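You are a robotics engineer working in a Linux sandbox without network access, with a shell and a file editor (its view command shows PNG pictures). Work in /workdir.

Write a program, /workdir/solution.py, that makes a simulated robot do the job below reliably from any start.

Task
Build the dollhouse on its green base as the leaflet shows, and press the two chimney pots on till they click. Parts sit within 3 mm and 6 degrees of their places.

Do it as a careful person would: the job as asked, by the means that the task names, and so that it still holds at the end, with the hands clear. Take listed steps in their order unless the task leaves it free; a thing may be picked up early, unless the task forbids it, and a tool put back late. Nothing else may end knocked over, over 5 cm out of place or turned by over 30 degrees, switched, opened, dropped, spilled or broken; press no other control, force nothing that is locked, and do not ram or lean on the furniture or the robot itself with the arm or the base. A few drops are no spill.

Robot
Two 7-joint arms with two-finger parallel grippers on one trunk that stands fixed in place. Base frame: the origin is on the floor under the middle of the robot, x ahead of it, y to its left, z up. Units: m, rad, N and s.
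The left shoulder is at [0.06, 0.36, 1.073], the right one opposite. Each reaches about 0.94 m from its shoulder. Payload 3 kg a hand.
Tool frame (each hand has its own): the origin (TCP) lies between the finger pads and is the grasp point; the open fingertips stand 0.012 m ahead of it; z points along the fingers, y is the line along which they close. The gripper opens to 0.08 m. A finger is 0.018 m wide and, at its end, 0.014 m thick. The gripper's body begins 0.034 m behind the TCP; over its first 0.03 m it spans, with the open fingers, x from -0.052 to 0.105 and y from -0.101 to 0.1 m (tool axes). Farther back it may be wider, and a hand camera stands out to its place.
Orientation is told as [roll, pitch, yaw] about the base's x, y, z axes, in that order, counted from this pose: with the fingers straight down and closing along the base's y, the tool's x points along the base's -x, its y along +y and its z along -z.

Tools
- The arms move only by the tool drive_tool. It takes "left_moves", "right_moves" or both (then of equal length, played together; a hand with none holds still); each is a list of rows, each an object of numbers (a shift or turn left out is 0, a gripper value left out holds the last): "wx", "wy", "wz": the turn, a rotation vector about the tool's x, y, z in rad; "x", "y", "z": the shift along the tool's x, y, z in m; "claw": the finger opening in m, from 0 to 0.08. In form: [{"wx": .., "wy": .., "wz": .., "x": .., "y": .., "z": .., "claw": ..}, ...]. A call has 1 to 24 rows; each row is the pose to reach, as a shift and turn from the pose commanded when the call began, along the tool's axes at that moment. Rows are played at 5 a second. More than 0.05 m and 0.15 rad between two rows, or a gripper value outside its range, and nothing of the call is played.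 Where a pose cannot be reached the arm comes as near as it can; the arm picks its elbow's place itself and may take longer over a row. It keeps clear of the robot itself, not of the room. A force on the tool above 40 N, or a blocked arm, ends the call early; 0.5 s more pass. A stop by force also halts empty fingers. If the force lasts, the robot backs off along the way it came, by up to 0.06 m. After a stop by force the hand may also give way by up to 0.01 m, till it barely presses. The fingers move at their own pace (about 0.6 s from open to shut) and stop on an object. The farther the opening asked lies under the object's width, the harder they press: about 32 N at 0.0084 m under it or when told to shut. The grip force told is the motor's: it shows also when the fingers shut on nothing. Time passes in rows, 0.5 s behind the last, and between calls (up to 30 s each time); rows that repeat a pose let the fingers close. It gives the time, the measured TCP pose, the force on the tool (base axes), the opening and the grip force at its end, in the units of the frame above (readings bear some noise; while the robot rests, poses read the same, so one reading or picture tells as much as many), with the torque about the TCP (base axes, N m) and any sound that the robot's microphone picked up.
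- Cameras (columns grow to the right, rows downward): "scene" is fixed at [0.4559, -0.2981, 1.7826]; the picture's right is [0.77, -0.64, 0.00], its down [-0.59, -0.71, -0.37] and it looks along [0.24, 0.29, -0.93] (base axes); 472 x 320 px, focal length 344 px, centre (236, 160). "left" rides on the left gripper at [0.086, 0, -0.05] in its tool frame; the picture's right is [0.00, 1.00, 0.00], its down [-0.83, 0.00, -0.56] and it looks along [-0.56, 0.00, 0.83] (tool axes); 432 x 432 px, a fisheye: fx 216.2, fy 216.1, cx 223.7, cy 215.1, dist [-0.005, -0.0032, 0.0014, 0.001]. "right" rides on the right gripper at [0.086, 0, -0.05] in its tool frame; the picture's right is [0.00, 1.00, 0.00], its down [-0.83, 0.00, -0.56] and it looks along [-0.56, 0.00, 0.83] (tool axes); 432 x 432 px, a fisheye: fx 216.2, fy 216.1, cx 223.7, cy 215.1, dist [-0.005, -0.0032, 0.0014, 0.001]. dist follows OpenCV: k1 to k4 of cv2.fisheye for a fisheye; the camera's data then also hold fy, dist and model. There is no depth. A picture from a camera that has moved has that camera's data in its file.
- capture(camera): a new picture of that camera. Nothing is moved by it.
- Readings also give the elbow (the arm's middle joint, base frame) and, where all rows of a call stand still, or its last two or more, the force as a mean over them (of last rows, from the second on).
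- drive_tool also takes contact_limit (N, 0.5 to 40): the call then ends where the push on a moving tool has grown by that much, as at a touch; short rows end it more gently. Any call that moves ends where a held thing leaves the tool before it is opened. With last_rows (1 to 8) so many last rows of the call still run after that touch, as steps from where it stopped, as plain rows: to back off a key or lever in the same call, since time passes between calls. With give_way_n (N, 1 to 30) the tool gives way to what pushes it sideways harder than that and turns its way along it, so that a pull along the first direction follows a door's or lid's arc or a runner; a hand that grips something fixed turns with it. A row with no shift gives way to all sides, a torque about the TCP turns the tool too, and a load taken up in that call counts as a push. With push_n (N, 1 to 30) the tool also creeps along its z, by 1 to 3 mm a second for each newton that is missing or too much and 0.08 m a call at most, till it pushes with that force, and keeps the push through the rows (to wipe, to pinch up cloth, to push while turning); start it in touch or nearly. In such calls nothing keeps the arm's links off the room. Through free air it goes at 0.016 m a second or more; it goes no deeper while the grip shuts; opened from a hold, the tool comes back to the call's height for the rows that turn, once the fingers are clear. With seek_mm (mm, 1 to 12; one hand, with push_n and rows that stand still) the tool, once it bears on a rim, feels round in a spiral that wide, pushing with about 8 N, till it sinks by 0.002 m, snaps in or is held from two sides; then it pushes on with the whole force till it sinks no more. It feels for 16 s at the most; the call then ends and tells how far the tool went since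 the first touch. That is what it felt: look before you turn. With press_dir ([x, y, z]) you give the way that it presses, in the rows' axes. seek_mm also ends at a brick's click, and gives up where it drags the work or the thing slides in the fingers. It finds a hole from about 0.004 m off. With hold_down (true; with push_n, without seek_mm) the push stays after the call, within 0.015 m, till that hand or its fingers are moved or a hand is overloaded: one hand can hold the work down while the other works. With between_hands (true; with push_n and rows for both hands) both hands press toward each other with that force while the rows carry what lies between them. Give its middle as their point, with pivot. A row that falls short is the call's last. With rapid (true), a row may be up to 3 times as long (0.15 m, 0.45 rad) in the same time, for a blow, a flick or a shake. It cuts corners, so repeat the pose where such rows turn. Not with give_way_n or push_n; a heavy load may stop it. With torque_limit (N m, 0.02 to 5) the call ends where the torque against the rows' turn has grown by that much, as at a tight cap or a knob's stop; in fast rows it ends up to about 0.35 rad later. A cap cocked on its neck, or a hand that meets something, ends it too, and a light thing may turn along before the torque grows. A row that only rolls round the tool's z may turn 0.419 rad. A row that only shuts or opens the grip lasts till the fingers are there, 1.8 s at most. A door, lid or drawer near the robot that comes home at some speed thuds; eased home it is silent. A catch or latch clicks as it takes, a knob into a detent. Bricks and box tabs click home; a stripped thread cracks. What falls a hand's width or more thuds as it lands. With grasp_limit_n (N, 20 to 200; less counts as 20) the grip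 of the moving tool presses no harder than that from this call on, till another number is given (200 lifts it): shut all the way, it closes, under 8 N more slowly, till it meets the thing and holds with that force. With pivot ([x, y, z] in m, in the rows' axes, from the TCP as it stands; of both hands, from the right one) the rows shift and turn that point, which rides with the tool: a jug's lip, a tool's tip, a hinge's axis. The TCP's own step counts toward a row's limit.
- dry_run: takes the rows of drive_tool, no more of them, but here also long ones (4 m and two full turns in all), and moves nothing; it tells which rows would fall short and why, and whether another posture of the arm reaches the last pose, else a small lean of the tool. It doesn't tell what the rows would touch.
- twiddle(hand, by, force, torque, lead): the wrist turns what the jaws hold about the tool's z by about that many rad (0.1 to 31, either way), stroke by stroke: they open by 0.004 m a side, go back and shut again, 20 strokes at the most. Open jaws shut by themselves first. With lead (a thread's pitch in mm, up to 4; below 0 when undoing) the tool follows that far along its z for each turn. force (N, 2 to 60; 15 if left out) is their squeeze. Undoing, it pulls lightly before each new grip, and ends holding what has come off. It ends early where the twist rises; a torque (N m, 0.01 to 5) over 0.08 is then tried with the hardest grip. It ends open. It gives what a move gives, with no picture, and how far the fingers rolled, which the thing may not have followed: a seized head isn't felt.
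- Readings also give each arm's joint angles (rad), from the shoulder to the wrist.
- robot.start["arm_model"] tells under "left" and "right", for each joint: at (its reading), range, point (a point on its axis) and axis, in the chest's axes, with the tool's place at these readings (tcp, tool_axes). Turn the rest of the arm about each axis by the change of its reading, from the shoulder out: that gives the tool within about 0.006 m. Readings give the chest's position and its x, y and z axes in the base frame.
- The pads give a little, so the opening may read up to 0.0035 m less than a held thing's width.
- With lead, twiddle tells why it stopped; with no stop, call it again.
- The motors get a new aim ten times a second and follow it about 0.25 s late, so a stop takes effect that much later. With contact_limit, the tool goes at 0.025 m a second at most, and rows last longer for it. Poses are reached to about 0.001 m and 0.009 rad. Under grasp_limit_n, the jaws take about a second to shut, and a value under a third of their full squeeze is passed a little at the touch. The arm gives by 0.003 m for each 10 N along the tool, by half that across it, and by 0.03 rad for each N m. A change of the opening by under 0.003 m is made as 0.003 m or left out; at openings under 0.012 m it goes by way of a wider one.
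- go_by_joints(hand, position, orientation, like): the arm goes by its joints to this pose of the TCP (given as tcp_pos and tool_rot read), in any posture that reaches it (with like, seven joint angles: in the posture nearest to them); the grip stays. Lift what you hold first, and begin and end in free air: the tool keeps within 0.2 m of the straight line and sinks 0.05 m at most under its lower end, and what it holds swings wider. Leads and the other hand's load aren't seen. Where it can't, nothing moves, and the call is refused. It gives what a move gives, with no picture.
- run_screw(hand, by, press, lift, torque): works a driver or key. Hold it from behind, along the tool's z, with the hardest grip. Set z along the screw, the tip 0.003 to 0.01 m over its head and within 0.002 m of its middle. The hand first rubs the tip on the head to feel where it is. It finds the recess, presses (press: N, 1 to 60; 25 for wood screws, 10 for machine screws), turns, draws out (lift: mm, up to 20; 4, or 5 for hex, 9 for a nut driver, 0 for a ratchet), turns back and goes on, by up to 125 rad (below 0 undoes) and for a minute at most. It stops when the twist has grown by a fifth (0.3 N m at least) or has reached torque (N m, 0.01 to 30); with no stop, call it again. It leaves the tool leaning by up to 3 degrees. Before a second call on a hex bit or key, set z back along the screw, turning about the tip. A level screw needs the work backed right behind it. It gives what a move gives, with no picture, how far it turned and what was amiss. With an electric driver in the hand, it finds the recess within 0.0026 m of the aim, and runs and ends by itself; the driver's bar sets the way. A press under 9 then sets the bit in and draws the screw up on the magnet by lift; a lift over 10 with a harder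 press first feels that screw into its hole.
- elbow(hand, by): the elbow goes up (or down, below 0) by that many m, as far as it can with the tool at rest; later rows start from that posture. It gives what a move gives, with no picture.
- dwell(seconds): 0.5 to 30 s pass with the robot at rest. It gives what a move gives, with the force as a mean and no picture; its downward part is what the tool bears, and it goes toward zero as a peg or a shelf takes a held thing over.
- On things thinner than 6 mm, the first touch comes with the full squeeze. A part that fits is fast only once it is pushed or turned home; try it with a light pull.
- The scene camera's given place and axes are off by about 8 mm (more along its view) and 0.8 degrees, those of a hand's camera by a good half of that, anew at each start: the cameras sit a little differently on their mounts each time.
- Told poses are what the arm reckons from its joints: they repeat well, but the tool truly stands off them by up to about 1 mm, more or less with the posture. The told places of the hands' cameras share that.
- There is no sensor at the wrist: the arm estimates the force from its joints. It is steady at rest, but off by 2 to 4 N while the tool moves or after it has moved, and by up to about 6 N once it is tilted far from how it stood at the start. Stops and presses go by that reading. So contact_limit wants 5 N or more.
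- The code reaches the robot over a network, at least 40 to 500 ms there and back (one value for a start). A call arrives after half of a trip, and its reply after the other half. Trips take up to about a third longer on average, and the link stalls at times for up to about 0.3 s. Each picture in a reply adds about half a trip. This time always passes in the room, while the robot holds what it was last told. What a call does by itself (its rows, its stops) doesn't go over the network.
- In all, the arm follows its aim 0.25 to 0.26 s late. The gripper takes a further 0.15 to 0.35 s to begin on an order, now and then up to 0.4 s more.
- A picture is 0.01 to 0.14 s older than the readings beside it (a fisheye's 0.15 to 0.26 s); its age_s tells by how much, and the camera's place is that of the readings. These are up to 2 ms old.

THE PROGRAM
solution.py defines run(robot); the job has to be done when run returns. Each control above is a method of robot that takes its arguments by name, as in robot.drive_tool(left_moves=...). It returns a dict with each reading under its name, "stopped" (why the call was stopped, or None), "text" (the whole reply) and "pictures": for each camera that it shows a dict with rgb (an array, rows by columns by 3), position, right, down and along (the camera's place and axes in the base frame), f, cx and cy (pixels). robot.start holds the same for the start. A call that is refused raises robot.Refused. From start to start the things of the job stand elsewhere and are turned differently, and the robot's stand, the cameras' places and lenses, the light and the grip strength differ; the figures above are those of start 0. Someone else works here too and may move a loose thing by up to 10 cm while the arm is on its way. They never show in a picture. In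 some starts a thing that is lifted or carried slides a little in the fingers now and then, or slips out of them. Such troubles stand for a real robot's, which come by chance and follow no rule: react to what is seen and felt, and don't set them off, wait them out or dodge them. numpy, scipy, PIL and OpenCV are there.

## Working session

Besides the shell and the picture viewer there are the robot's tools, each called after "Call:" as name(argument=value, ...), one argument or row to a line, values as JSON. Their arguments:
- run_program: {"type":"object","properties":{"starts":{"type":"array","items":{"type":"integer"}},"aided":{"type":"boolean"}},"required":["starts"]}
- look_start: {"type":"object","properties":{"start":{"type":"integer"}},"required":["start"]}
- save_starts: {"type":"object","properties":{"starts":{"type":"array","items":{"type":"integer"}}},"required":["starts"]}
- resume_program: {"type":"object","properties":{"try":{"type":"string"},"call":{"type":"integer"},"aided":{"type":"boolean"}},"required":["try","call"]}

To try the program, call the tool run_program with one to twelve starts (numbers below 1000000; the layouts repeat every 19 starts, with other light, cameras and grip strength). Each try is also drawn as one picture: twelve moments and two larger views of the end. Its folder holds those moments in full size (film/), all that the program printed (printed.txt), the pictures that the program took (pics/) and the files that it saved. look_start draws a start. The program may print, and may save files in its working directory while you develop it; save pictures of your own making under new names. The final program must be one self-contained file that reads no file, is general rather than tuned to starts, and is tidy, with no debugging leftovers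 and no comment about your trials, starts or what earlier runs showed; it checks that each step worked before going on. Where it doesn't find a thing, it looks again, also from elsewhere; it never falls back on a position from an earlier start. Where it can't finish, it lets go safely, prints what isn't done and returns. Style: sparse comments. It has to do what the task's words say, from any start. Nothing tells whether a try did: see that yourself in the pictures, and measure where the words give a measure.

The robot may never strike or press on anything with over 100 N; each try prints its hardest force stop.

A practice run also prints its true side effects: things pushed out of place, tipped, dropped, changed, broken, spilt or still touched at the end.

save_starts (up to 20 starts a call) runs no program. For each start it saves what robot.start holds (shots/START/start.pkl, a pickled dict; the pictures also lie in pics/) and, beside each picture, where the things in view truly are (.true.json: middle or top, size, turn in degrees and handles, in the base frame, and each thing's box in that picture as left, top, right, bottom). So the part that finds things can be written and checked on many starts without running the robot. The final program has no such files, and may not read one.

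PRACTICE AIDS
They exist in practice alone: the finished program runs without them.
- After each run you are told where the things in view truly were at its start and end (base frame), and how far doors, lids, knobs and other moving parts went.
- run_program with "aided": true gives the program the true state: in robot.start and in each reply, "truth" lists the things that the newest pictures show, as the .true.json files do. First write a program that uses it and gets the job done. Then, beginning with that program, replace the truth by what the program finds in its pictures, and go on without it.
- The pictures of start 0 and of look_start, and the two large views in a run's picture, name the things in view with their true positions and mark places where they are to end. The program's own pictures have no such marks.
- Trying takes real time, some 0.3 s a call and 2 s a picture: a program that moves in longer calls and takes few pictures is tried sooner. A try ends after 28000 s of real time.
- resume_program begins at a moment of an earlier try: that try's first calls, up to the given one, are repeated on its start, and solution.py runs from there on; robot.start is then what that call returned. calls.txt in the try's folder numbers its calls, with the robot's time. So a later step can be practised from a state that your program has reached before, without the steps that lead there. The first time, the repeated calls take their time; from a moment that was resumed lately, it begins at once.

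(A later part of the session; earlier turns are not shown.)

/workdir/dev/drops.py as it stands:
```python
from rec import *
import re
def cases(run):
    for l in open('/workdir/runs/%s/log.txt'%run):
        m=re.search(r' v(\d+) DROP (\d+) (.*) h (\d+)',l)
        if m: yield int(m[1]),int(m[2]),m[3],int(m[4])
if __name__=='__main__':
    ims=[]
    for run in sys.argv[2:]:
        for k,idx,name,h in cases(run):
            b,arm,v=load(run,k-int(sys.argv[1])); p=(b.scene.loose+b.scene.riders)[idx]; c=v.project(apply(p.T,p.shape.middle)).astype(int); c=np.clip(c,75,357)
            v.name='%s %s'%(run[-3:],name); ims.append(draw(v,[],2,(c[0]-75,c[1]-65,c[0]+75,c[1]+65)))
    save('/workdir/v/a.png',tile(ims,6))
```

```bash
cd /workdir; cat src/d_scene.py src/d_stray.py src/z_dev.py; cat build.py; ls dev; nproc
```

```text
# ---------------------------------------------------------------- finding the things

WORK_AREA = ((0.54, 0.99), (-0.60, 0.50))
ON_TABLE = (0.02, 0.02, 0.0004, 0.002, 0.002, 0.15)


class Trouble(Exception):
    pass


class Scene:
    """All known things. Parts ride on their racks, in a hand or on the house's base."""

    def __init__(self):
        def thing(name, shape, height, *layers):
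            body = Body(name, shape, flat(0, 0, TABLE + height * MM))
            body.level, body.layers = body.T[2, 3], layers
            return body

        def rider(name, shape, rack, x=0, y=0, z=0):
            return Body(name, shape, frame(np.array([x, y, z]) * MM), rack)

        self.base = thing('base', BASE, 0, ('green', 17))
        self.floors = [thing('floor', FLOOR, 18, ('wood', 8)) for _ in range(2)]
        self.roof = thing('roof', ROOF, 18, ('slate', 3), ('brick', 55))
        self.pots = [thing('chimney pot', POT, 0, ('clay', 17)) for _ in range(2)]
        holder = thing('stair holder', STAIR_HOLDER, 14, ('red', 8), ('red', 52))
        long_rack = thing('long rack', LONG_RACK, 14, ('pink', 66), ('white', 32))
        short_rack = thing('short rack', SHORT_RACK, 14, ('yellow', 67), ('blue', 67))
        self.stairs = rider('staircase', STAIRS, holder)
        self.door_wall = rider('door wall', DOOR_WALL, long_rack)
        self.window_wall = rider('window wall', WINDOW_WALL, long_rack, y=50)
        self.door = rider('door', DOOR, long_rack, -102, -63.3, -6)
        self.windows = [rider('window', WINDOW, long_rack, x, -63.3, -6) for x in (102, 34, -34)]
        self.side_walls = [rider('side wall', SIDE_WALL, short_rack, x) for x in (95, 19, -19, -95)]
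        self.inner_walls = [rider('inner wall', INNER_WALL, short_rack, x) for x in (57, -57)]
        self.loose = [self.base, *self.floors, self.roof, long_rack, short_rack, holder, *self.pots]
        self.riders = [self.stairs, self.door_wall, self.window_wall, self.door, *self.windows,
                       *self.side_walls, *self.inner_walls]
        self.world = []

    def group(self, body):
        return [b for b in self.loose + self.riders if b.rides_on(body)]

    def marks(self, body):
        """The parts of a group that tell its pose; racks are too faint and inserts sit loosely."""
        vague = ('brown', 'white') if body is self.base else ('brown',)
        return [b for b in self.group(body) if b.shape.solids[0].colour not in vague]

    def find(self, body, views, area=WORK_AREA, blurs=(5, 2.5, 1.3), least=0.5):
        """Searches the views for a thing that stands on the table."""
        group, before = self.group(body), body.T
        others = [b for b in self.world if b not in group]
        found = []

        def taken():
            return any(outline_gap(body, body.T, b) < -0.012 for b in others if not b.carrier)

        for pose, score in candidates(body, body.layers, views, group, area, 12):
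            body.T = flat(*pose[:3, 3], self.upright_yaw(body, yaw_of(pose)))
            if taken() or score < 0.1 or len(found) == 4 or (found and score < 0.65 * found[0][2]):
                continue
            middle = pose[None, :3, 3]
            near = sorted(views, key=lambda v: norm(v.project(middle)[0] - v.centre) / 400 + norm(v.T[:3, 3] - middle))[:4]
            errors = [v.error for v in near]
            share, count = support(fit(near, [Free(body, ON_TABLE)], others + group, blurs, self.marks(body)))
            for v, error in zip(near, errors):
                v.error = error
            found.append((share * (count > 12) * (not taken()), body.T, score))
        note('find', body.name, [(round(float(a), 2), round(float(c), 2)) for a, b, c in found])  # DEV
        share, body.T, _ = max(found, key=lambda f: f[0], default=(0, before, 0))
        if share < least:
            body.T = before
            return False
        self.world = others + group
        return True

    @staticmethod
    def upright_yaw(body, yaw):
        """Of a symmetric thing's two headings, the one with its back away from the robot."""
        return yaw - np.pi * (np.sin(yaw) > 0) if body.shape in (ROOF, SHORT_RACK) else yaw

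    def read_survey(self, views):
        """Calibrates the cameras on the big flat things and finds the rest; gives what is missing."""
        self.world = []
        for body in self.loose[:3]:
            self.find(body, views, blurs=(8, 4, 2), least=0.2)
        if self.world:
            self.calibrate(views, (8, 5, 3))
        self.world = []
        missing = [body.name for body in self.loose if not self.find(body, views)]
        if not missing:
            self.calibrate(views, (2, 1))
        return missing

    def calibrate(self, views, blurs):
        things = [b for b in self.loose if b in self.world]
        return fit(views, [Free(b, ON_TABLE) for b in things], self.world, blurs,
                   [b for thing in things for b in self.marks(thing)], calibrate=True)


def balance(arm, views):
    """Sets a camera's tint from the green of the base."""
    tones = np.vstack([v.tones[40:270, 60:380].reshape(-1, 3) for v in views])
    green = tones[(tones[:, 0] < -0.03) & (tones[:, 1] < -0.35) & (tones[:, 2] > 4.2)]
    if len(green) > 1500:
        arm.tint = np.median(green, axis=0) - BASE_GREEN


# ---------------------------------------------------------------- finding a part that has fallen

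CELL = 3 * MM
TUMBLED = (0.008, 0.008, 0.008, 0.2, 0.2, 0.2)
RANDOM = np.random.default_rng(0)


def evidence(part, views, world, points):
    """How surely the part's colours show at the points with no known thing to account for them."""
    colours = {s.colour for s in part.shape.solids} - {'wood'} or {'wood'}
    total, count = np.zeros(len(points)), np.zeros(len(points))
    for view in views:
        height, width = view.rgb.shape[:2]
        pixels = np.dstack(np.meshgrid(np.arange(0.5, width, 2), np.arange(0.5, height, 2)))
        reach, _, _, colour, _ = view.cast(view.rays(pixels.reshape(-1, 2)), world)
        reach, colour = (cv2.resize(np.float32(v).reshape(pixels.shape[:2]), (width, height), interpolation=cv2.INTER_NEAREST)
                         for v in (np.minimum(reach, 2), colour))
        known = np.max([cv2.dilate(np.float32(colour == k), np.ones((5, 5))) * view.map(NAMES[int(k)]) * (k > 1)
                        for k in np.unique(colour)], axis=0)
        own = cv2.dilate(np.max([view.map(c) for c in colours], axis=0), np.ones((2, 2)))
        at = view.project(points)
        visible = view.shows(at) & (norm(points - view.T[:3, 3], axis=1) < sample(reach, at) + CELL)
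        total += visible * np.log(sample(np.float32(np.minimum(own, 1 - 0.7 * known) + 0.05), at))
        count += visible
    values = np.exp((total + 0.7 * np.log(0.15)) / (count + 0.7))
    for body in world:
        near = np.flatnonzero(norm(points - apply(body.T, body.shape.middle), axis=1) < body.shape.radius)
        for some in np.array_split(near, len(near) // 20000 + 1):
            values[some[body.distance(points[some]) < -1.5 * MM]] = -0.3
    return np.where(points[:, 2] < TABLE - 1.5 * MM, -0.3, values)


def guesses(part, views, world, spot, count):
    """Poses at which the part fills the most evidence, by many climbs from random beginnings."""
    shape, low, size = part.shape, np.r_[spot - 0.21, TABLE - 0.006], (140, 140, 90)
    points = low + CELL * np.indices(size).reshape(3, -1).T
    grid = evidence(part, views, world, points)
    cloud = RANDOM.uniform(shape.low - 0.012, shape.high + 0.012, (20000, 3))
    depth = shape.distance(cloud)
    inner, outer = (cloud[k][:n] - shape.middle for k, n in ((depth < 0, 90), ((depth > 0.005) & (depth < 0.01), 40)))

    def score(R, p):
        a, b = (grid[np.ravel_multi_index(np.int32((cloud @ R.as_matrix().transpose(0, 2, 1) + p[:, None] - low) / CELL + 0.5).T,
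                                          size, mode='clip')] for cloud in (inner, outer))
        return a.mean(0) - 0.35 * np.maximum(b, 0).mean(0)

    odds = np.maximum(grid, 0) ** 5
    p, R = points[RANDOM.choice(len(points), 6000, p=odds / odds.sum())], Rotation.random(6000, RANDOM)
    best = score(R, p)
    for scale in np.geomspace(1, 0.08, 70):
        q = p + RANDOM.normal(0, scale * (0.004 + shape.radius / 6), p.shape)
        Q = Rotation.from_rotvec(RANDOM.normal(0, 0.4 * scale, p.shape)) * R
        new = score(Q, q)
        keep = np.argsort(-np.maximum(new, best))[:int(len(p) * 0.965)]
        keep += len(p) * (new > best)[keep]
        p, R, best = np.vstack([p, q])[keep], Rotation.concatenate([R, Q])[keep], np.r_[best, new][keep]
    poses, spread = [], inner[:30]
    while len(poses) < count and best.max() > 0.15:
        k = best.argmax()
        poses.append(frame(p[k], R[k].as_matrix()) @ frame(-shape.middle))
        note('   guess %.2f' % best[k], p[k].round(3), R[k].as_matrix()[2].round(1))  # DEV
        places = np.einsum('nij,mj->nmi', R.as_matrix(), spread) + p[:, None]
        best[np.maximum(shape.distance(apply(inv(poses[-1]), places.reshape(-1, 3))), 0).reshape(len(p), -1).mean(1) < 2.5 * MM] = 0
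    return poses


def flips(shape):
    """The turns after which a shape fills about the same space."""
    turns = [frame(shape.middle) @ frame(R=R) @ frame(-shape.middle) for R in Rotation.create_group('O').as_matrix()]
    cloud = RANDOM.uniform(shape.low, shape.high, (2000, 3))
    cloud = cloud[shape.distance(cloud) < 0]
    return [T for T in turns if (shape.distance(apply(T, cloud)) < 3 * MM).mean() > 0.75]


def resting(part, T, others):
    points = apply(T, part.shape.points)
    return points[:, 2].min() < TABLE + 0.025 or gap(points, others) < 0.012


def track_down(part, views, world, spot):
    """Fits a part that may lie anyhow near the spot; False if it is not to be seen."""
    others, turns, before = [b for b in world if b is not part], flips(part.shape), part.T
    seeds = [T @ turn for T in guesses(part, views, others, spot, 5) if resting(part, T, others) for turn in turns]
    best_fit(views, Free(part, TUMBLED), [before] + seeds, others + [part], (5, 2.5, 1.3))
    share = best_fit(views, Free(part, TUMBLED), [part.T @ turn for turn in turns], others + [part], (3, 1.5, 1.2))
    note('  track', part.name, '%.2f' % share, apply(part.T, part.shape.middle).round(3), 'up', part.T[2, :3].round(2))  # DEV
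    if share < 0.58 or not resting(part, part.T, others):
        part.T = before
        return False
    part.T = max((part.T @ spin for spin in symmetries(part.shape)), key=lambda T: np.trace(T[:3, :3] @ before[:3, :3].T))
    if part.shape is POT and abs(part.T[2, 2]) < 0.8:
        part.T = part.T @ flat(0, 0, 0, np.arctan2(-part.T[2, 0], part.T[2, 1]))
    return True


import os, pickle, time
DEV = dict(t=0, calls=0, n=0, log=None, truth=None, cpu=time.process_time(), txt=[])
def fmt(tw): return '[%.1f %.1f %.1f|%.0f %.0f %.0f]' % tuple(np.array(tw) * 1e3)
def note(*a):
    if DEV['log'] is None: DEV['log'] = open('log.txt' if DEV.get('live') else os.devnull, 'w')
    print('%5.0f c%d v%d' % (DEV['t'], DEV['calls'], DEV['n'] - 1), *a, file=DEV['log'], flush=True)
    if not DEV.get('live') and not DEV.get('quiet'): print(*a)
def trace(arm, reply):
    DEV['live'] = True
    if reply is not arm.robot.start: DEV['calls'] += 1
    DEV['t'] = reply.get('t', DEV['t'])
    if reply.get('pictures'): DEV['pic'] = reply['pictures'].get(arm.side); DEV['truth'] = reply.get('truth')
    if reply.get('stopped'): note('  STOP', str(reply['stopped']).replace('the force on the tool changed by as much as was asked','touch').split('; the commanded')[0][:150], arm.force)
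    if not reply.get('pictures'):
        for l in arm.text.split('\n'):
            if 'out of reach' in l: note('  SHORT', l.replace('out of reach, approached as far as the arm can', '')[:170])
        if abs(arm.joints[4]) > 1.6 and abs(arm.joints[4] - DEV.get('j5', 0)) > 0.2: note('  JOINTS', arm.side, arm.joints); DEV['j5'] = arm.joints[4]
    for line in arm.text.split('\n'):
        if reply is not arm.robot.start and not line.startswith(('t:', 'left', 'right', 'chest', 'stopped', 'camera')) and line.strip() and not reply.get('pictures'): note('  TEXT', line[:160])
def _state(b):
    S = b.scene; al = S.loose + S.riders
    return dict(bodies=[(x.local.copy(), x.carrier.carrier.side if x.carrier in (b.left.hold, b.right.hold) else al.index(x.carrier) if x.carrier else None) for x in al],
                world=[al.index(x) for x in S.world if x in al], seated=[x.seated for x in al], stray=[x.stray for x in al], steps=len(b.steps), calls=DEV['calls'],
                arms={a.side: (a.mount_error.copy(), a.tint.copy(), a.T.copy(), a.width, a.hold.local.copy()) for a in (b.left, b.right)})
def _restore(b, st):
    S = b.scene; al = S.loose + S.riders
    for x, (local, c) in zip(al, st['bodies']):
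        x.local, x.carrier = local.copy(), None if c is None else getattr(b, c).hold if isinstance(c, str) else al[c]
    for k, x in enumerate(al): x.seated = st['seated'][k] if 'seated' in st else x.carrier is b.base
    for k, x in enumerate(al): x.stray = st['stray'][k] if 'stray' in st else False
    S.world = [al[k] for k in st['world']]; b.steps = b.steps[len(b.steps) - st['steps']:]
    for a in (b.left, b.right): a.mount_error, a.tint = st['arms'][a.side][:2]; a.hold.local = st['arms'][a.side][4]
def record(label, view, b):
    if not DEV.get('live'): return
    os.makedirs('rec', exist_ok=True)
    if label.startswith('post'):
        pickle.dump(_state(b), open('rec/%03d.post' % (DEV['n'] - 1), 'wb')); return
    pickle.dump(dict(label=label, pic=DEV['pic'], side=view.arm.side, state=_state(b), truth=DEV['truth']), open('rec/%03d.pk' % DEV['n'], 'wb')); DEV['n'] += 1
def checkpoint(b):
    pickle.dump(_state(b), open('rec/step%02d.st' % (18 - len(b.steps)), 'wb')); note('#### step', 18 - len(b.steps), 'cpu %.0f' % (time.process_time() - DEV['cpu']))
def resume(b):
    os.makedirs('rec', exist_ok=True)
    if RESUME and b.left.robot.start.get('t', 0) > 1:
        st = pickle.loads(RESUME); _restore(b, st); DEV['calls'] = st['calls']; return True
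RESUME = TEST = None
import glob,sys,re
final='final' in sys.argv
out=''
for f in sorted(glob.glob('/workdir/src/*.py')):
    if final and 'z_dev' in f: continue
    out+=''.join(l for l in open(f) if not(final and l.rstrip().endswith('# DEV')))
for a in sys.argv[1:]:
    if a.endswith('.py'): out+=open(a).read()
    if a.endswith('.st'): out+='RESUME = %r\n'%open(a,'rb').read()
open('/workdir/solution.py','w').write(out); compile(out,'s','exec'); print(len(out.splitlines()),'lines')
ba.py
bak1
brief.sh
col.py
col2.py
core0.py
drops.py
ed.py
f1.txt
f2.txt
feas.py
feas2.py
kin.py
lab.pk
lab.py
lab2.py
lay.py
lib.py
m1.py
m2.py
m3.py
m4.py
m5.py
m6.py
m7.py
meas.py
ms.py
o1.txt
o2.txt
odd.sh
plan_t.py
rec.py
roofs.pk
stray.py
sv.py
t1.py
t2.py
t_arm.py
test_drops.py
test_stuck.py
vis.py
why.py
2
```

```bash
cd /workdir; head -c 5000 runs/023_start300/printed.txt; echo; cat dev/test_stuck.py; cat dev/plan_t.py
```

```text
[2.192, -1.33, -1.239, 1.693, -1.272, 1.857, -1.511] [ 0.66 -0.28  1.1  -0.8  -0.    0.01]
left True z [-0.3 -0.9 -0.2] model [-1.37  1.44 -1.3 ] real [-0.76  1.13  1.44  1.85  0.28  0.82 -1.26]
left True z [ 0.7 -0.7  0.2] model [-2.75  1.06 -2.59] real [ 1.42  0.3  -0.95  2.27  2.82  1.14 -2.86]
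left True z [ 0.2 -0.1 -1. ] model [ 0.    0.8  -0.11] real [ 1.62  0.49 -1.21  1.82  0.61  0.92 -0.94]
left True z [-0.2 -0.1 -1. ] model [-0.22  1.35  1.09] real [ 1.32  0.73 -1.17  1.43  0.84  1.57  0.31]
left True z [ 0.5 -0.8 -0.4] model [-2.14  0.46 -2.25] real [ 1.33  0.19 -0.81  2.09  2.08  0.55 -2.54]
left True z [ 0.6  0.  -0.8] model [0.63 0.58 1.86] real [ 1.91  0.85 -1.49  1.97  0.82  0.66  0.46]
left True z [ 0.7 -0.6 -0.2] model [-2.86  0.55 -0.48] real [ 1.6   0.26 -1.06  2.14  2.79  0.62 -0.67]
left True z [-0.3 -0.7 -0.7] model [-0.83  1.27 -0.17] real [ 1.03  0.5  -0.83  1.62  1.14  1.49 -0.75]
left True z [-0.3 -0.9 -0.2] model [-1.34  1.53 -1.55] real [ 0.72  0.53 -0.56  1.69  1.54  1.72 -2.02]
left True z [-0.  -0.7 -0.7] model [-1.    0.93  1.82] real [ 1.36  0.44 -1.09  1.86  1.33  1.21  1.25]
left True z [-0.3 -0.3 -0.9] model [-0.45  1.42  1.19] real [ 1.14  0.68 -1.02  1.38  0.96  1.68  0.51]
left True z [ 0.6 -0.8 -0.3] model [-2.34  0.45  1.31] real [ 1.55  0.25 -1.04  2.11  2.27  0.58  1.09]
left False z [ 0.8 -0.6  0. ] model [-3.02  0.85 -0.53] real [ 1.96  0.9  -1.5   2.19  2.86  0.76 -0.27]
left True z [ 0.1 -0.  -1. ] model [0.01 1.09 1.88] real [ 1.59  1.19 -1.71  1.58  1.23  1.61  0.81]
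right True z [ 0.4  0.9 -0.1] model [ 2.14  0.88 -0.66] real [ 2.33 -1.62 -1.66  1.99 -1.93  0.08  2.66]
right True z [-0.3  0.6 -0.7] model [0.81 1.25 1.74] real [ 2.51 -1.44 -1.41  1.66 -0.83  1.25 -1.56]
right True z [ 0.1  0.7 -0.7] model [ 0.99  0.81 -2.14] real [ 2.39 -0.72 -1.74  2.   -0.09  0.53  2.05]
right True z [ 0.1  0.6 -0.8] model [0.87 0.72 2.18] real [ 2.38 -1.36 -1.45  1.92 -1.17  0.94 -1.72]
right True z [-0.5  0.5 -0.7] model [0.71 1.56 0.05] real [ 2.65 -1.19 -1.62  1.41 -0.44  1.45 -0.17]
right False z [ 0.8  0.5 -0.2] model [3.11 0.41 0.4 ] real [ 2.31 -1.72 -1.45  2.21 -2.62  0.91  2.86]
right True z [-0.1  0.3 -1. ] model [0.33 1.1  2.44] real [ 2.65 -1.41 -1.3   1.58 -1.22  1.59 -2.41]
right False z [0.5 0.9 0.1] model [ 2.43  1.02 -0.36] real [ 2.33 -1.73 -1.58  1.96 -2.49  0.15  2.86]
right True z [0.2 1.  0.1] model [2.08 1.27 0.27] real [ 2.3  -1.72 -1.57  2.22 -0.21 -0.03 -0.01]
right True z [-0.5  0.5 -0.7] model [0.66 1.67 2.15] real [ 2.73 -1.28 -1.55  1.27 -0.55  1.62 -2.27]
right False z [0.7 0.7 0.1] model [ 2.85  1.01 -0.34] real [ 2.66 -0.54 -2.    2.3   0.05 -0.58  1.  ]
right True z [ 0.9  0.2 -0.4] model [-2.36  0.33 -2.61] real [ 2.53 -0.38 -1.88  2.1  -2.2   0.57  1.42]
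right True z [ 0.2  0.7 -0.7] model [1.13 0.69 1.49] real [ 2.32 -1.15 -1.59  2.02 -0.92  0.56 -0.93]
right True z [-0.3  0.5 -0.8] model [ 0.58  1.32 -1.29] real [ 2.67 -0.75 -1.93  1.58 -0.13  1.2   0.95]

def TEST(b):
    R, L = b.right, b.left
    R.easy_joints = [0.276, -0.171, 0.098, 2.344, 0.021, 0.969, 0.36]
    R.unwind(); print(R.joints, R.split(R.T).round(2))
    b.park(R); rng = np.random.default_rng(1)
    for arm in (L, R):
        n = 0
        while n < 14:
            Q = Rotation.random(None, rng).as_matrix(); T = frame(MEETING, Q)
            if Q[:, 2] @ unit(np.array([0.3, -0.7 * arm.sign, -0.65])) < 0.6: continue
            w = wrist_angles(arm, T)
            if abs(w[2]) > 3.0 or w[1] < 0.3: continue
            n += 1
            arm.move(frame(MEETING, hand_axes(arm.easy_heading / 2))); ok = arm.move(T)
            print(arm.side, ok, 'z', Q[:, 2].round(1), 'model', np.round(w, 2), 'real', np.round(np.array(arm.joints) - [0, 0, 0, 0, 0, 0, -0.785], 2))
        arm.move(frame(MEETING, hand_axes(arm.easy_heading / 2))); b.park(arm)
from stray import *
def dry(b,step,part):
    t=time.time(); arm,p,plan=b.choose(step)
    if plan is not NO_PLAN: return 'direct %s %.1f'%(arm.side,plan.cost)
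    W=b.scene.world; ends={a:endings(a,part,b.goal_of(step),W) for a in b.arms}
    def lh(g,grasp,hold): return plan_handover(g,hold,grasp.opening,b.other(g),ends[b.other(g)])
    plans={a:plan_pinch(a,part,W,lambda *h:min(lh(a,*h).cost,25)) for a in b.arms}; arm=min(plans,key=lambda a:plans[a].cost); plan=plans[arm]
    if plan is NO_PLAN: return 'NO PINCH %.0fs'%(time.time()-t)
    d=lambda p:'%.1f w%.0f %s'%(p.cost,p.grasp.width*1e3,(p.hold[:3,3]*1e3).round())
    o='ends %d/%d pinch %s %s'%(len(ends[b.left]),len(ends[b.right]),arm.side,d(plan))
    last=lh(arm,plan.grasp,plan.hold)
    if last is NO_PLAN:
        tk=b.other(arm); mid=plan_handover(arm,plan.hold,plan.grasp.opening,tk,pinches(part.shape,30,(0,)),lambda *h:lh(tk,*h).cost)
        if mid is NO_PLAN: return o+' NO MID %.0fs'%(time.time()-t)
        o+=' > '+d(mid); last=lh(tk,mid.grasp,mid.hold)
    return o+' > '+d(last)+' %.0fs'%(time.time()-t)
def prepare(b,part):
    k=next(k for k,s in enumerate(b.steps) if part in s.parts); S=b.scene
    if k: b.base.T=plan_site(b.left,b.right,b.base,[x for x in S.world if x is not part])[-1]
    for s in b.steps[:k]:
        p=[x for x in s.parts if not x.seated and x is not part][0]; p.carrier,p.local,p.seated=b.base,s.seat,True
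        if p not in S.world: S.world.append(p)
    b.steps=b.steps[k:]; return b.steps[0]
if __name__=='__main__':
    for a in sys.argv[1:]:
        run,_,which=a.partition(':')
        for j,(k,idx,name,h) in enumerate(cases(run)):
            if which and str(j) not in which: continue
            b,arm,views,part=case(run,k,idx); W=[x for x in b.scene.world if x is not part]
            ok=track_down(part,views,W,middle_of(part)[:2]); b.scene.world=W+[part]; part.stray=True
            print(run[-3:],j,name,ok,part.T[2,:3].round(2),dry(b,prepare(b,part),part),flush=True)
```

```bash
cd /workdir; head -20 runs/023_start300/log.txt | cut -c1-220; cat dev/test_drops.py; cat dev/odd.sh dev/brief.sh; cat dev/stray.py
```

```text
  150 c0 v-1   UNWIND [-0.195, 0.848, -0.239, 1.25, -2.592, -0.571, -0.6]
  152 c1 v-1   SHORT right hand : row 1 (row 1: joint 5, 6 at its end (1 is at the shoulder); short by 0.014 m and 0.017 rad)
  152 c1 v-1   JOINTS right [-0.279, 0.801, -0.065, 1.239, -2.854, -0.571, -0.414]
  158 c2 v-1   BY JOINTS 0.6 [2.061, -1.367, -1.169, 1.918, -1.232, 1.866, -1.41]
  180 c8 v-1   JOINTS left [1.424, 0.302, -0.949, 2.267, 2.824, 1.14, -3.641]
  199 c14 v-1   JOINTS left [1.326, 0.192, -0.808, 2.093, 2.077, 0.548, -3.328]
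  217 c18 v-1   JOINTS left [1.613, 0.29, -1.056, 2.053, 2.52, 0.375, -1.55]
  218 c19 v-1   JOINTS left [1.595, 0.258, -1.065, 2.145, 2.794, 0.616, -1.457]
  272 c33 v-1   JOINTS left [1.553, 0.248, -1.045, 2.112, 2.271, 0.585, 0.302]
  287 c36 v-1   JOINTS left [1.611, 0.284, -1.061, 2.066, 2.779, 0.414, -1.868]
  288 c37 v-1   SHORT left hand : row 4 (row 4: joint 5 at its end (1 is at the shoulder); short by 0.001 m and 0.14 rad)
  322 c45 v-1   JOINTS right [2.33, -1.621, -1.655, 1.991, -1.934, 0.075, 1.871]
  370 c58 v-1   JOINTS right [2.332, -0.843, -1.67, 2.082, -2.201, 0.473, 2.077]
  372 c59 v-1   SHORT right hand : row 5 (row 5: joint 2, 7 at its end (1 is at the shoulder); short by 0.002 m and 0.07 rad)
  372 c59 v-1   JOINTS right [2.314, -1.723, -1.449, 2.21, -2.623, 0.911, 2.072]
  395 c64 v-1   JOINTS right [2.309, -1.504, -1.618, 2.018, -2.131, 0.239, 1.562]
  396 c65 v-1   SHORT right hand : row 5 (row 5: joint 2, 7 at its end (1 is at the shoulder); short by 0.001 m and 0.105 rad)
  396 c65 v-1   JOINTS right [2.33, -1.73, -1.581, 1.958, -2.489, 0.147, 2.077]
  430 c73 v-1   SHORT right hand : row 1 (row 1: joint 6 at its end (1 is at the shoulder); short by 0.002 m and 0.105 rad)
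  441 c76 v-1   JOINTS right [2.527, -0.38, -1.881, 2.101, -2.204, 0.569, 0.632]
def TEST(b):
    rng = np.random.default_rng(int(abs(b.left.robot.start['pictures']['left']['f']) * 1e4) % 100000)
    b.survey(); S = b.scene; L, R = b.left, b.right
    pick = lambda *a: a[rng.integers(len(a))]
    jobs = [(R, S.stairs), (R, pick(*S.pots)), (R, pick(S.roof, *S.floors)),
            (L, pick(S.door, *S.windows)), (L, pick(S.side_walls[0], S.side_walls[1], S.inner_walls[0])), (L, S.door_wall)]
    for arm, part in jobs:
        try:
            b.park(L if arm is R else R)
            step = Step(arm, [part], (0, 0, 0)); step.seat = inv(b.base.T) @ part.T
            b.pick(step); home = shifted(part.T, -0.025 * UP); spot = arm.T[:2, 3]
            h = rng.uniform(0.0, 0.04); arm.load = None; w = arm.width
            up = arm.T[:3, :3].T @ UP
            arm.drive([dict(zip('xyz', (up * z).tolist()), claw=float(c)) for z, c in ((h, 0), (h + 0.03, min(w + 0.005, 0.08)), (h + 0.06, min(w + 0.005, 0.08)), (h + 0.09, min(w + 0.005, 0.08)))])
            part.carrier, part.local = None, home; S.world.remove(part); arm.set_fingers(0.08)
            b.look_around(arm, spot, AROUND[0])
            note('DROP', (S.loose + S.riders).index(part), part.name, 'h %.0f' % (h * 1e3), 'home', apply(home, part.shape.middle).round(3))
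        except Trouble as t: note('END', t)
    b.park(L)
#!/bin/bash
for d in /workdir/runs/$1*; do echo "== $(basename $d) steps $(grep -c '####' $d/log.txt)"; grep -E "SLID|STOP|END|DROP|found|TEXT|SHORT|UNWIND|MISS|TOUCH|RECHECK|track|HANDOVER|dry|JOINTS" $d/log.txt | grep -v "heard: snap" | sed -E 's/ see [a-z ]+ [0-9.]+\/[0-9]+ \[[^]]*\]//; s/stopped in //; s/^ *[0-9]+ //; s/  +/ /g; s/ \(1 is at the shoulder\)//' | cut -c1-${2:-170} | head -${3:-12}; done
#!/bin/bash
# brief log: one line per step
awk '/####/{printf "\n"; next} /find /{next} /==/{printf "%s %s %s%s L%s r%s:", $2,$3,$5,($6=="lean"?"":substr($6,1,1)),$(NF-2),$NF; next}
/ see /{ for(i=4;i<=NF;i++) if($i ~ /^0\.[0-9][0-9]\//){printf " %s%s",($(i-1)=="held"?"h":($(i-1)=="SLID"?"SLID":"")),substr($i,3,2); if($(i-1)=="SLID") printf "%s %s %s %s %s", $(i+1),$(i+2),$(i+3),$(i+4),$(i+5)}; next}
/ off /{printf " o"; next} / grip /{printf " G%s",$5; next} / height /{printf " H%s",$5; next} / check /{ $1=$2=$3=$4=""; sub(/^ +/,""); printf " C%s",$0; next} / press /{printf " p"; next}
{ $1=$2=$3=""; sub(/^ +/,""); printf " <%s>",substr($0,1,110)}' /workdir/runs/$1/log.txt; echo
from drops import *
import lib
lib.DEV['quiet']=True
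def case(run,k,idx,nv=4):
    b,arm,v=load(run,k); views=[]
    for n in range(k-nv+1,k+1):
        _,a,v=load(run,n); v.arm=arm; views.append(v)
    return b,arm,views,(b.scene.loose+b.scene.riders)[idx]
def overlay(b,part,views,W,s=2):
    ims=[]
    for v in views:
        e=Edges(v,part,W); E=[e]*bool(len(e.local))
        for e in E: e.scan(4)
        c=np.clip(v.project(apply(part.T,part.shape.middle)).astype(int),70,362); ims.append(draw(v,E,s,(c[0]-70,c[1]-60,c[0]+70,c[1]+60)))
    return ims
if __name__=='__main__':
    ims=[]
    for a in sys.argv[1:]:
        run,_,which=a.partition(':')
        for j,(k,idx,name,h) in enumerate(cases(run)):
            if which and str(j) not in which: continue
            b,arm,views,part=case(run,k,idx); home=part.T; t=time.time()
            W=[x for x in b.scene.world if x is not part]
            sh=track_down(part,views,W,apply(part.T,part.shape.middle)[:2]); W=W+[part]
            print(run[-3:],j,name,'%.2f'%sh,'mid',apply(part.T,part.shape.middle).round(3).tolist(),'up',part.T[2,:3].round(2),'moved %.0f'%(misfit(part,home)*1e3),'%.0fs'%(time.time()-t),flush=True)
            for v in views: v.name='%s %d %.2f'%(run[-3:],j,sh)
            ims+=overlay(b,part,views[1::2],W)
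    save('/workdir/v/a.png',tile(ims,6))
```

```bash
cd /workdir; cat src/c_vision.py
```

```text
# ---------------------------------------------------------------- seeing

MOUNT = frame((0.086, 0, -0.05), np.array([[0, -0.8274, -0.5617], [1, 0, 0], [0, -0.5617, 0.8274]]))


class View:
    """A hand camera's picture. The arm holds the camera's calibration."""

    def __init__(self, picture, arm, hand=None):
        axes = np.column_stack([picture['right'], picture['down'], picture['along']])
        self.told = frame(picture['position'], Rotation.from_matrix(axes).as_matrix())
        self.arm, self.hand, self.error = arm, hand, np.zeros(6)
        self.focal = np.array([picture['f'], picture['fy']])
        self.centre = np.array([picture['cx'], picture['cy']])
        self.lens = np.r_[np.array(picture['dist'])[::-1], 1]
        self.rgb, self.maps = picture['rgb'][:, :, :3].astype(np.float32), {}
        red, green, blue = np.moveaxis(np.log(cv2.GaussianBlur(self.rgb, (0, 0), 0.7) + 5), 2, 0)
        self.tones = np.dstack([red - green, blue - green, green])
        self.palm_row = self.project(apply(self.told @ inv(MOUNT), (0.022, 0, -0.034)))[1] - self.centre[1]

    @property
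    def T(self):
        return twisted(self.told, self.arm.mount_error + self.error)

    def project(self, points):
        p = apply(inv(self.T), points)
        r = np.hypot(p[..., 0], p[..., 1]) + 1e-12
        angle = np.arctan2(r, p[..., 2])
        bent = angle * np.polyval(self.lens, np.minimum(angle, 1.3) ** 2)
        return self.centre + self.focal * p[..., :2] * (bent / r)[..., None]

    def rays(self, pixels):
        q = (pixels - self.centre) / self.focal
        angle = bent = norm(q, axis=-1) + 1e-12
        for _ in range(3):
            angle = bent / np.polyval(self.lens, angle ** 2)
        return np.concatenate([q * (np.sin(angle) / bent)[..., None], np.cos(angle)[..., None]], -1) @ self.T[:3, :3].T

    def shows(self, pixels, margin=0):
        """Inside the lens circle and above the gripper's body."""
        u, v = np.moveaxis(pixels - self.centre, -1, 0)
        height, width = self.rgb.shape[:2]
        return ((np.hypot(u, v) < 218 - margin) & (v < self.palm_row - u * u / 750 - margin / 2) & (pixels[..., 1] > margin)
                & (pixels[..., 0] > margin) & (pixels[..., 0] < width - 1 - margin))

    def behind_fingers(self, pixels):
        u, v = np.moveaxis(pixels - self.centre, -1, 0)
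        return (v > 45) & (abs(u) > 60)

    def likeness(self, colour):
        shade, light, spread = (np.float32(v) for v in PALETTE[colour])
        tones = self.tones - np.float32(self.arm.tint)
        lit = np.clip((tones[..., 2:] - shade[2]) / (light[2] - shade[2]), 0, 1)
        off = (((tones - shade - lit * (light - shade)) / np.float32([*spread, 0.15])) ** 2).sum(2)
        return 1 / (1 + off / 8) ** 4

    def map(self, colour):
        """How surely each pixel has this colour rather than that of the table or a rack."""
        if 'ground' not in self.maps:
            self.maps['ground'] = np.maximum(self.likeness('other'), self.likeness('brown'))
        if colour not in self.maps:
            like = self.likeness(colour)
            self.maps[colour] = like / (like + 0.05 + self.maps['ground'] * (COLOUR[colour] > 1))
        return self.maps[colour]

    def has(self, colours, at):
        values = np.zeros(at.shape[:-1], np.float32)
        for k in set(colours):
            values[colours == k] = sample(self.map(NAMES[k]), at[colours == k])
        return values

    def cast(self, rays, bodies):
        """Range, body, solid, colour and normal of what each ray meets first."""
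        n, eye = len(rays), self.T[:3, 3]
        reach, which, solid = np.full(n, np.inf), np.full(n, -1), np.full(n, -1)
        colour, normal = np.zeros(n, int), np.zeros((n, 3))
        for k, body in enumerate(list(bodies) + [self.hand] * bool(self.hand)):
            T, shape = body.T, body.shape
            to = apply(T, shape.middle) - eye
            near = np.flatnonzero(norm(to - np.maximum(rays @ to, 0)[:, None] * rays, axis=1) < shape.radius)
            t, s, face = shape.cast(apply(inv(T), eye), rays[near] @ T[:3, :3])
            first = t < reach[near]
            hit = near[first]
            reach[hit], which[hit], solid[hit] = t[first], k, s[first]
            colour[hit], normal[hit] = shape.colours[s[first]], face[first] @ T[:3, :3].T
        return reach, which, solid, colour, normal


def sample(image, at):
    grid = at.reshape(-1, 2).astype(np.float32)
    count = len(grid)
    grid = np.resize(grid, (count // 1000 + 1, 1000, 2))
    values = cv2.remap(image, grid, None, cv2.INTER_LINEAR, borderMode=cv2.BORDER_REPLICATE)
    return values.reshape(-1, *image.shape[2:])[:count].reshape(at.shape[:-1] + image.shape[2:])


class Edges:
    """The edge points of one body that a view should show, and the colours on both sides."""

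    def __init__(self, view, body, world):
        self.view, self.body = view, body
        T, shape, eye = body.T, body.shape, view.T[:3, 3]
        points = apply(T, shape.points)
        tangents, face_a, face_b = (v @ T[:3, :3].T for v in (shape.tangents, shape.face_a, shape.face_b))
        sight = unit(points - eye)
        front_a, front_b = (face_a * sight).sum(1) < 0, (face_b * sight).sum(1) < 0
        crease = front_a & front_b & ((face_a * face_b).sum(1) < 0.6)
        pixels = view.project(points)
        along = (view.project(points + 1e-4 * tangents) - pixels) / 1e-4
        across = unit(along[:, ::-1] * [1, -1])
        outward = view.project(points + 1e-4 * np.where(shape.is_hole[:, None], face_b, face_a + face_b)) - pixels
        across *= np.sign((across * outward).sum(1) + 1e-12)[:, None]
        usable = np.where(shape.is_hole, (face_a * sight).sum(1) < -0.3, crease | (front_a != front_b))
        k = np.flatnonzero(usable & view.shows(pixels, 5) & (norm(along, axis=1) > 250))
        probes = np.vstack([pixels[k] - 2 * across[k], pixels[k] + 2 * across[k], pixels[k]])
        (_, _, reach), *sides = (np.split(v, 3) for v in view.cast(view.rays(probes), world))
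        which, solid, colour, normal = sides
        own = [(which[i] == world.index(body)) & (solid[i] == shape.owner[k]) for i in (0, 1)]
        seam = (colour[0] == colour[1]) & ((normal[0] * normal[1]).sum(1) > 0.8)
        clear = reach > norm(points[k] - eye, axis=1) - 0.7 * MM
        by_hand = (which[0] == len(world)) | (which[1] == len(world))
        good = np.where(shape.is_hole[k], own[0], own[0] & ~seam & (own[1] == crease[k])) & clear & ~by_hand
        k = k[good]
        self.index, self.local, self.across = k, shape.points[k], across[k]
        self.inside, self.outside, self.is_hole = colour[0][good], colour[1][good], shape.is_hole[k]
        self.weight = np.minimum(norm(along[k], axis=1) * 2.5 * MM / 4, 1.5)

    def scan(self, reach):
        """Finds the likeliest places of each edge point across its edge."""
        view, across = self.view, self.across
        self.origin = view.project(apply(self.body.T, self.local))
        steps = np.arange(-reach - 2.5, reach + 2.6, 0.5)
        line = self.origin[:, None] + steps[:, None] * across[:, None]
        side = (across[:, ::-1] * [1, -1])[:, None] * np.where(self.is_hole, 0.4, 1.2)[:, None, None]
        profile = sum(sample(view.rgb, line + k * side) for k in (-1, 0, 1)) / 3
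        change = profile[:, 6:-4] + profile[:, 7:-3] - profile[:, 4:-6] - profile[:, 3:-7]
        slope = norm(change, axis=2)
        strength = slope / (norm(profile[:, 5:-5], axis=2) + 40)
        strength = strength ** 2 / (strength ** 2 + 0.12 ** 2)
        darker = profile[:, 9:-1].sum(2) < 0.9 * profile[:, 1:-9].sum(2)
        strength *= np.where(self.is_hole[:, None], darker, self.plausible(line[:, 1:-9], line[:, 9:-1]))
        strength *= view.shows(line[:, 5:-5], 2)
        left, mid, right = slope[:, :-2], slope[:, 1:-1], slope[:, 2:]
        peaks = np.where((mid > left) & (mid >= right), strength[:, 1:-1], 0)
        places = steps[6:-6] + 0.25 * np.clip((right - left) / np.maximum(2 * mid - left - right, 1e-6), -1, 1)
        best = np.argsort(-peaks, axis=1)[:, :4]
        self.places, self.odds = np.take_along_axis(places, best, 1), np.take_along_axis(peaks, best, 1)

    def plausible(self, inner, outer):
        has = self.view.has
        beyond = np.where(self.outside[:, None] > 1, has(self.outside, outer), 1 - has(self.inside, outer))
        return (0.12 + 0.88 * has(self.inside, inner)) * (0.3 + 0.7 * beyond)

    def match(self, blur):
        """Each point's way to its edge in px, and the belief in it."""
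        self.points = apply(self.body.T, self.local)
        pixels = self.view.project(self.points)
        gaps = self.places - ((pixels - self.origin) * self.across).sum(1)[:, None]
        odds = self.odds * np.exp(-0.5 * (gaps / blur) ** 2)
        total = odds.sum(1) + 1e-9
        return pixels, (odds * gaps).sum(1) / total, total / (total + 0.12)


class Free:
    """A pose to be fitted, with the spread (m, rad; its own axes) that it may have about its guess."""

    def __init__(self, body, spread, guess=None):
        self.body, self.spread = body, np.array(spread, float)
        self.guess = body.T if guess is None else guess


def fit(views, free, world, blurs=(4, 2, 1), seen=None, calibrate=False):
    """Moves the free bodies till their edges lie on those in the views; gives the edges."""
    seen = seen or [b for b in world if any(b.rides_on(f.body) for f in free)]
    arms = list({id(v.arm): v.arm for v in views}.values()) * calibrate
    loose = views * (len(views) > 1)
    spreads = ([f.spread for f in free] + [[0.006] * 3 + [0.02] * 3] * len(arms)
               + [[0.0004] * 3 + [0.0012] * 3] * len(loose))
    stiffness = 1 / np.concatenate(spreads) ** 2
    for blur in blurs:
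        edges = [e for e in (Edges(v, b, world) for v in views for b in seen) if len(e.local)]
        for e in edges:
            e.scan(3 * blur)
        for sharp in (1, 0.85, 0.7, 0.6, 0.6):
            H = np.diag(stiffness)
            g = -stiffness * np.concatenate([twist_between(f.guess, f.body.T) for f in free]
                                            + [a.mount_error for a in arms] + [v.error for v in loose])
            for e in edges:
                pixels, gap, belief = e.match(blur * sharp)
                pull = np.column_stack([((e.view.project(e.points + 1e-5 * axis) - pixels) * e.across).sum(1)
                                        for axis in np.eye(3)]) / 1e-5

                def lever(T):
                    return np.hstack([pull @ T[:3, :3], np.cross(e.points - T[:3, 3], pull) @ T[:3, :3]])

                J = np.zeros((len(gap), len(spreads), 6))
                movers = [k for k, f in enumerate(free) if e.body.rides_on(f.body)]
                for k in movers:
                    J[:, k] = lever(free[k].body.T)
                if arms:
                    J[:, len(free) + arms.index(e.view.arm)] = -lever(e.view.T)
                if loose:
                    J[:, len(free) + len(arms) + loose.index(e.view)] = -lever(e.view.T)
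                J = J.reshape(len(gap), -1)
                weight = belief * e.weight / max(blur, 1) ** 2
                H += J.T @ (J * weight[:, None])
                g += J.T @ (weight * gap)
            steps = iter(np.linalg.solve(H, g).reshape(-1, 6))
            for f in free:
                f.body.T = twisted(f.body.T, next(steps))
            for a in arms:
                a.mount_error = a.mount_error + next(steps)
            for v in loose:
                v.error = v.error + next(steps)
    for f, spread in zip(free, np.sqrt(np.diag(inv(H))).reshape(-1, 6)):
        f.doubt = spread
    return edges


def support(edges, body=None):
    """The share of edge points that lie on a fitting edge in the pictures, and their number."""
    edges = [e for e in edges if body is None or e.body is body]
    count = sum(e.weight.sum() for e in edges)
    return sum(e.match(0.8)[2] @ e.weight for e in edges) / max(count, 1), count


def best_fit(views, free, seeds, world, blurs, seen=None):
    """Fits a pose from several beginnings and keeps the best; gives its share of matched edges."""
    results = []
    for T in seeds:
        free.body.T = free.guess = T
        results.append((*support(fit(views, [free], world, blurs, seen)), free.body.T))
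    usual = np.median([count for _, count, _ in results]) + 1
    share, _, free.body.T = max(results, key=lambda r: r[0] * min(r[1] / usual, 1) ** 0.5)
    return share


def top_view(views, colour, z, xs, ys):
    """A colour's mean map on a level plane; what stands at that height is sharp in it."""
    points = np.stack(np.broadcast_arrays(xs[None], ys[:, None], z), -1)
    total, weights = 0, 1e-3
    for view in views:
        pixels = view.project(points)
        steep = np.maximum(-unit(points - view.T[:3, 3])[..., 2], 0)
        weight = view.shows(pixels) * ~view.behind_fingers(pixels) * steep ** 4
        total, weights = total + weight * sample(view.map(colour), pixels), weights + weight
    return (total / (weights + 0.05)).astype(np.float32)


def candidates(body, layers, views, world, area, count):
    """Poses on the table where the outlines of the body and its riders best match the colours."""
    cell = 2 * MM
    xs, ys = (np.arange(low, high, cell) for low, high in area)
    solids = [(s.colour, apply(inv(body.T) @ b.T, s.corners)) for b in world if b.rides_on(body) for s in b.shape.solids]
    half = int(max(norm(corners[:, :2], axis=1).max() for _, corners in solids) / cell) + 7
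    yaws = np.radians(np.arange(0, 360, 4 if body.shape is not POT else 360))
    scores = np.zeros((len(yaws), len(ys), len(xs)), np.float32)
    for colour, z in layers:
        outlines = [corners[corners[:, 2] > z * MM] for c, corners in solids if c == colour]
        outlines = [corners for corners in outlines if len(corners)]
        seen = top_view(views, colour, body.T[2, 3] + z * MM, xs, ys)
        for score, yaw in zip(scores, yaws if outlines else ()):
            inside = np.zeros((2 * half + 1,) * 2, np.uint8)
            for corners in outlines:
                cells = (corners @ rot(yaw * UP).T)[:, :2] / cell + half
                cv2.fillConvexPoly(inside, cv2.convexHull(np.int32(cells * 16)), 1, shift=4)
            ring = cv2.dilate(inside, cv2.getStructuringElement(cv2.MORPH_ELLIPSE, (11, 11))) - inside
            rim = inside * cv2.dilate(ring, np.ones((9, 9)))
            kernel = (inside / inside.sum() + rim / rim.sum()) / 2 - ring / ring.sum()
            score += cv2.filter2D(seen, -1, kernel, borderType=cv2.BORDER_CONSTANT)
    poses = []
    for _ in range(count):
        k, j, i = np.unravel_index(scores.argmax(), scores.shape)
        poses.append((flat(xs[i], ys[j], body.T[2, 3], yaws[k]), scores[k, j, i] / len(layers)))
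        scores[abs(wrap(yaws - yaws[k])) < 1.2, max(j - 9, 0):j + 10, max(i - 9, 0):i + 10] = -1
    return poses
```

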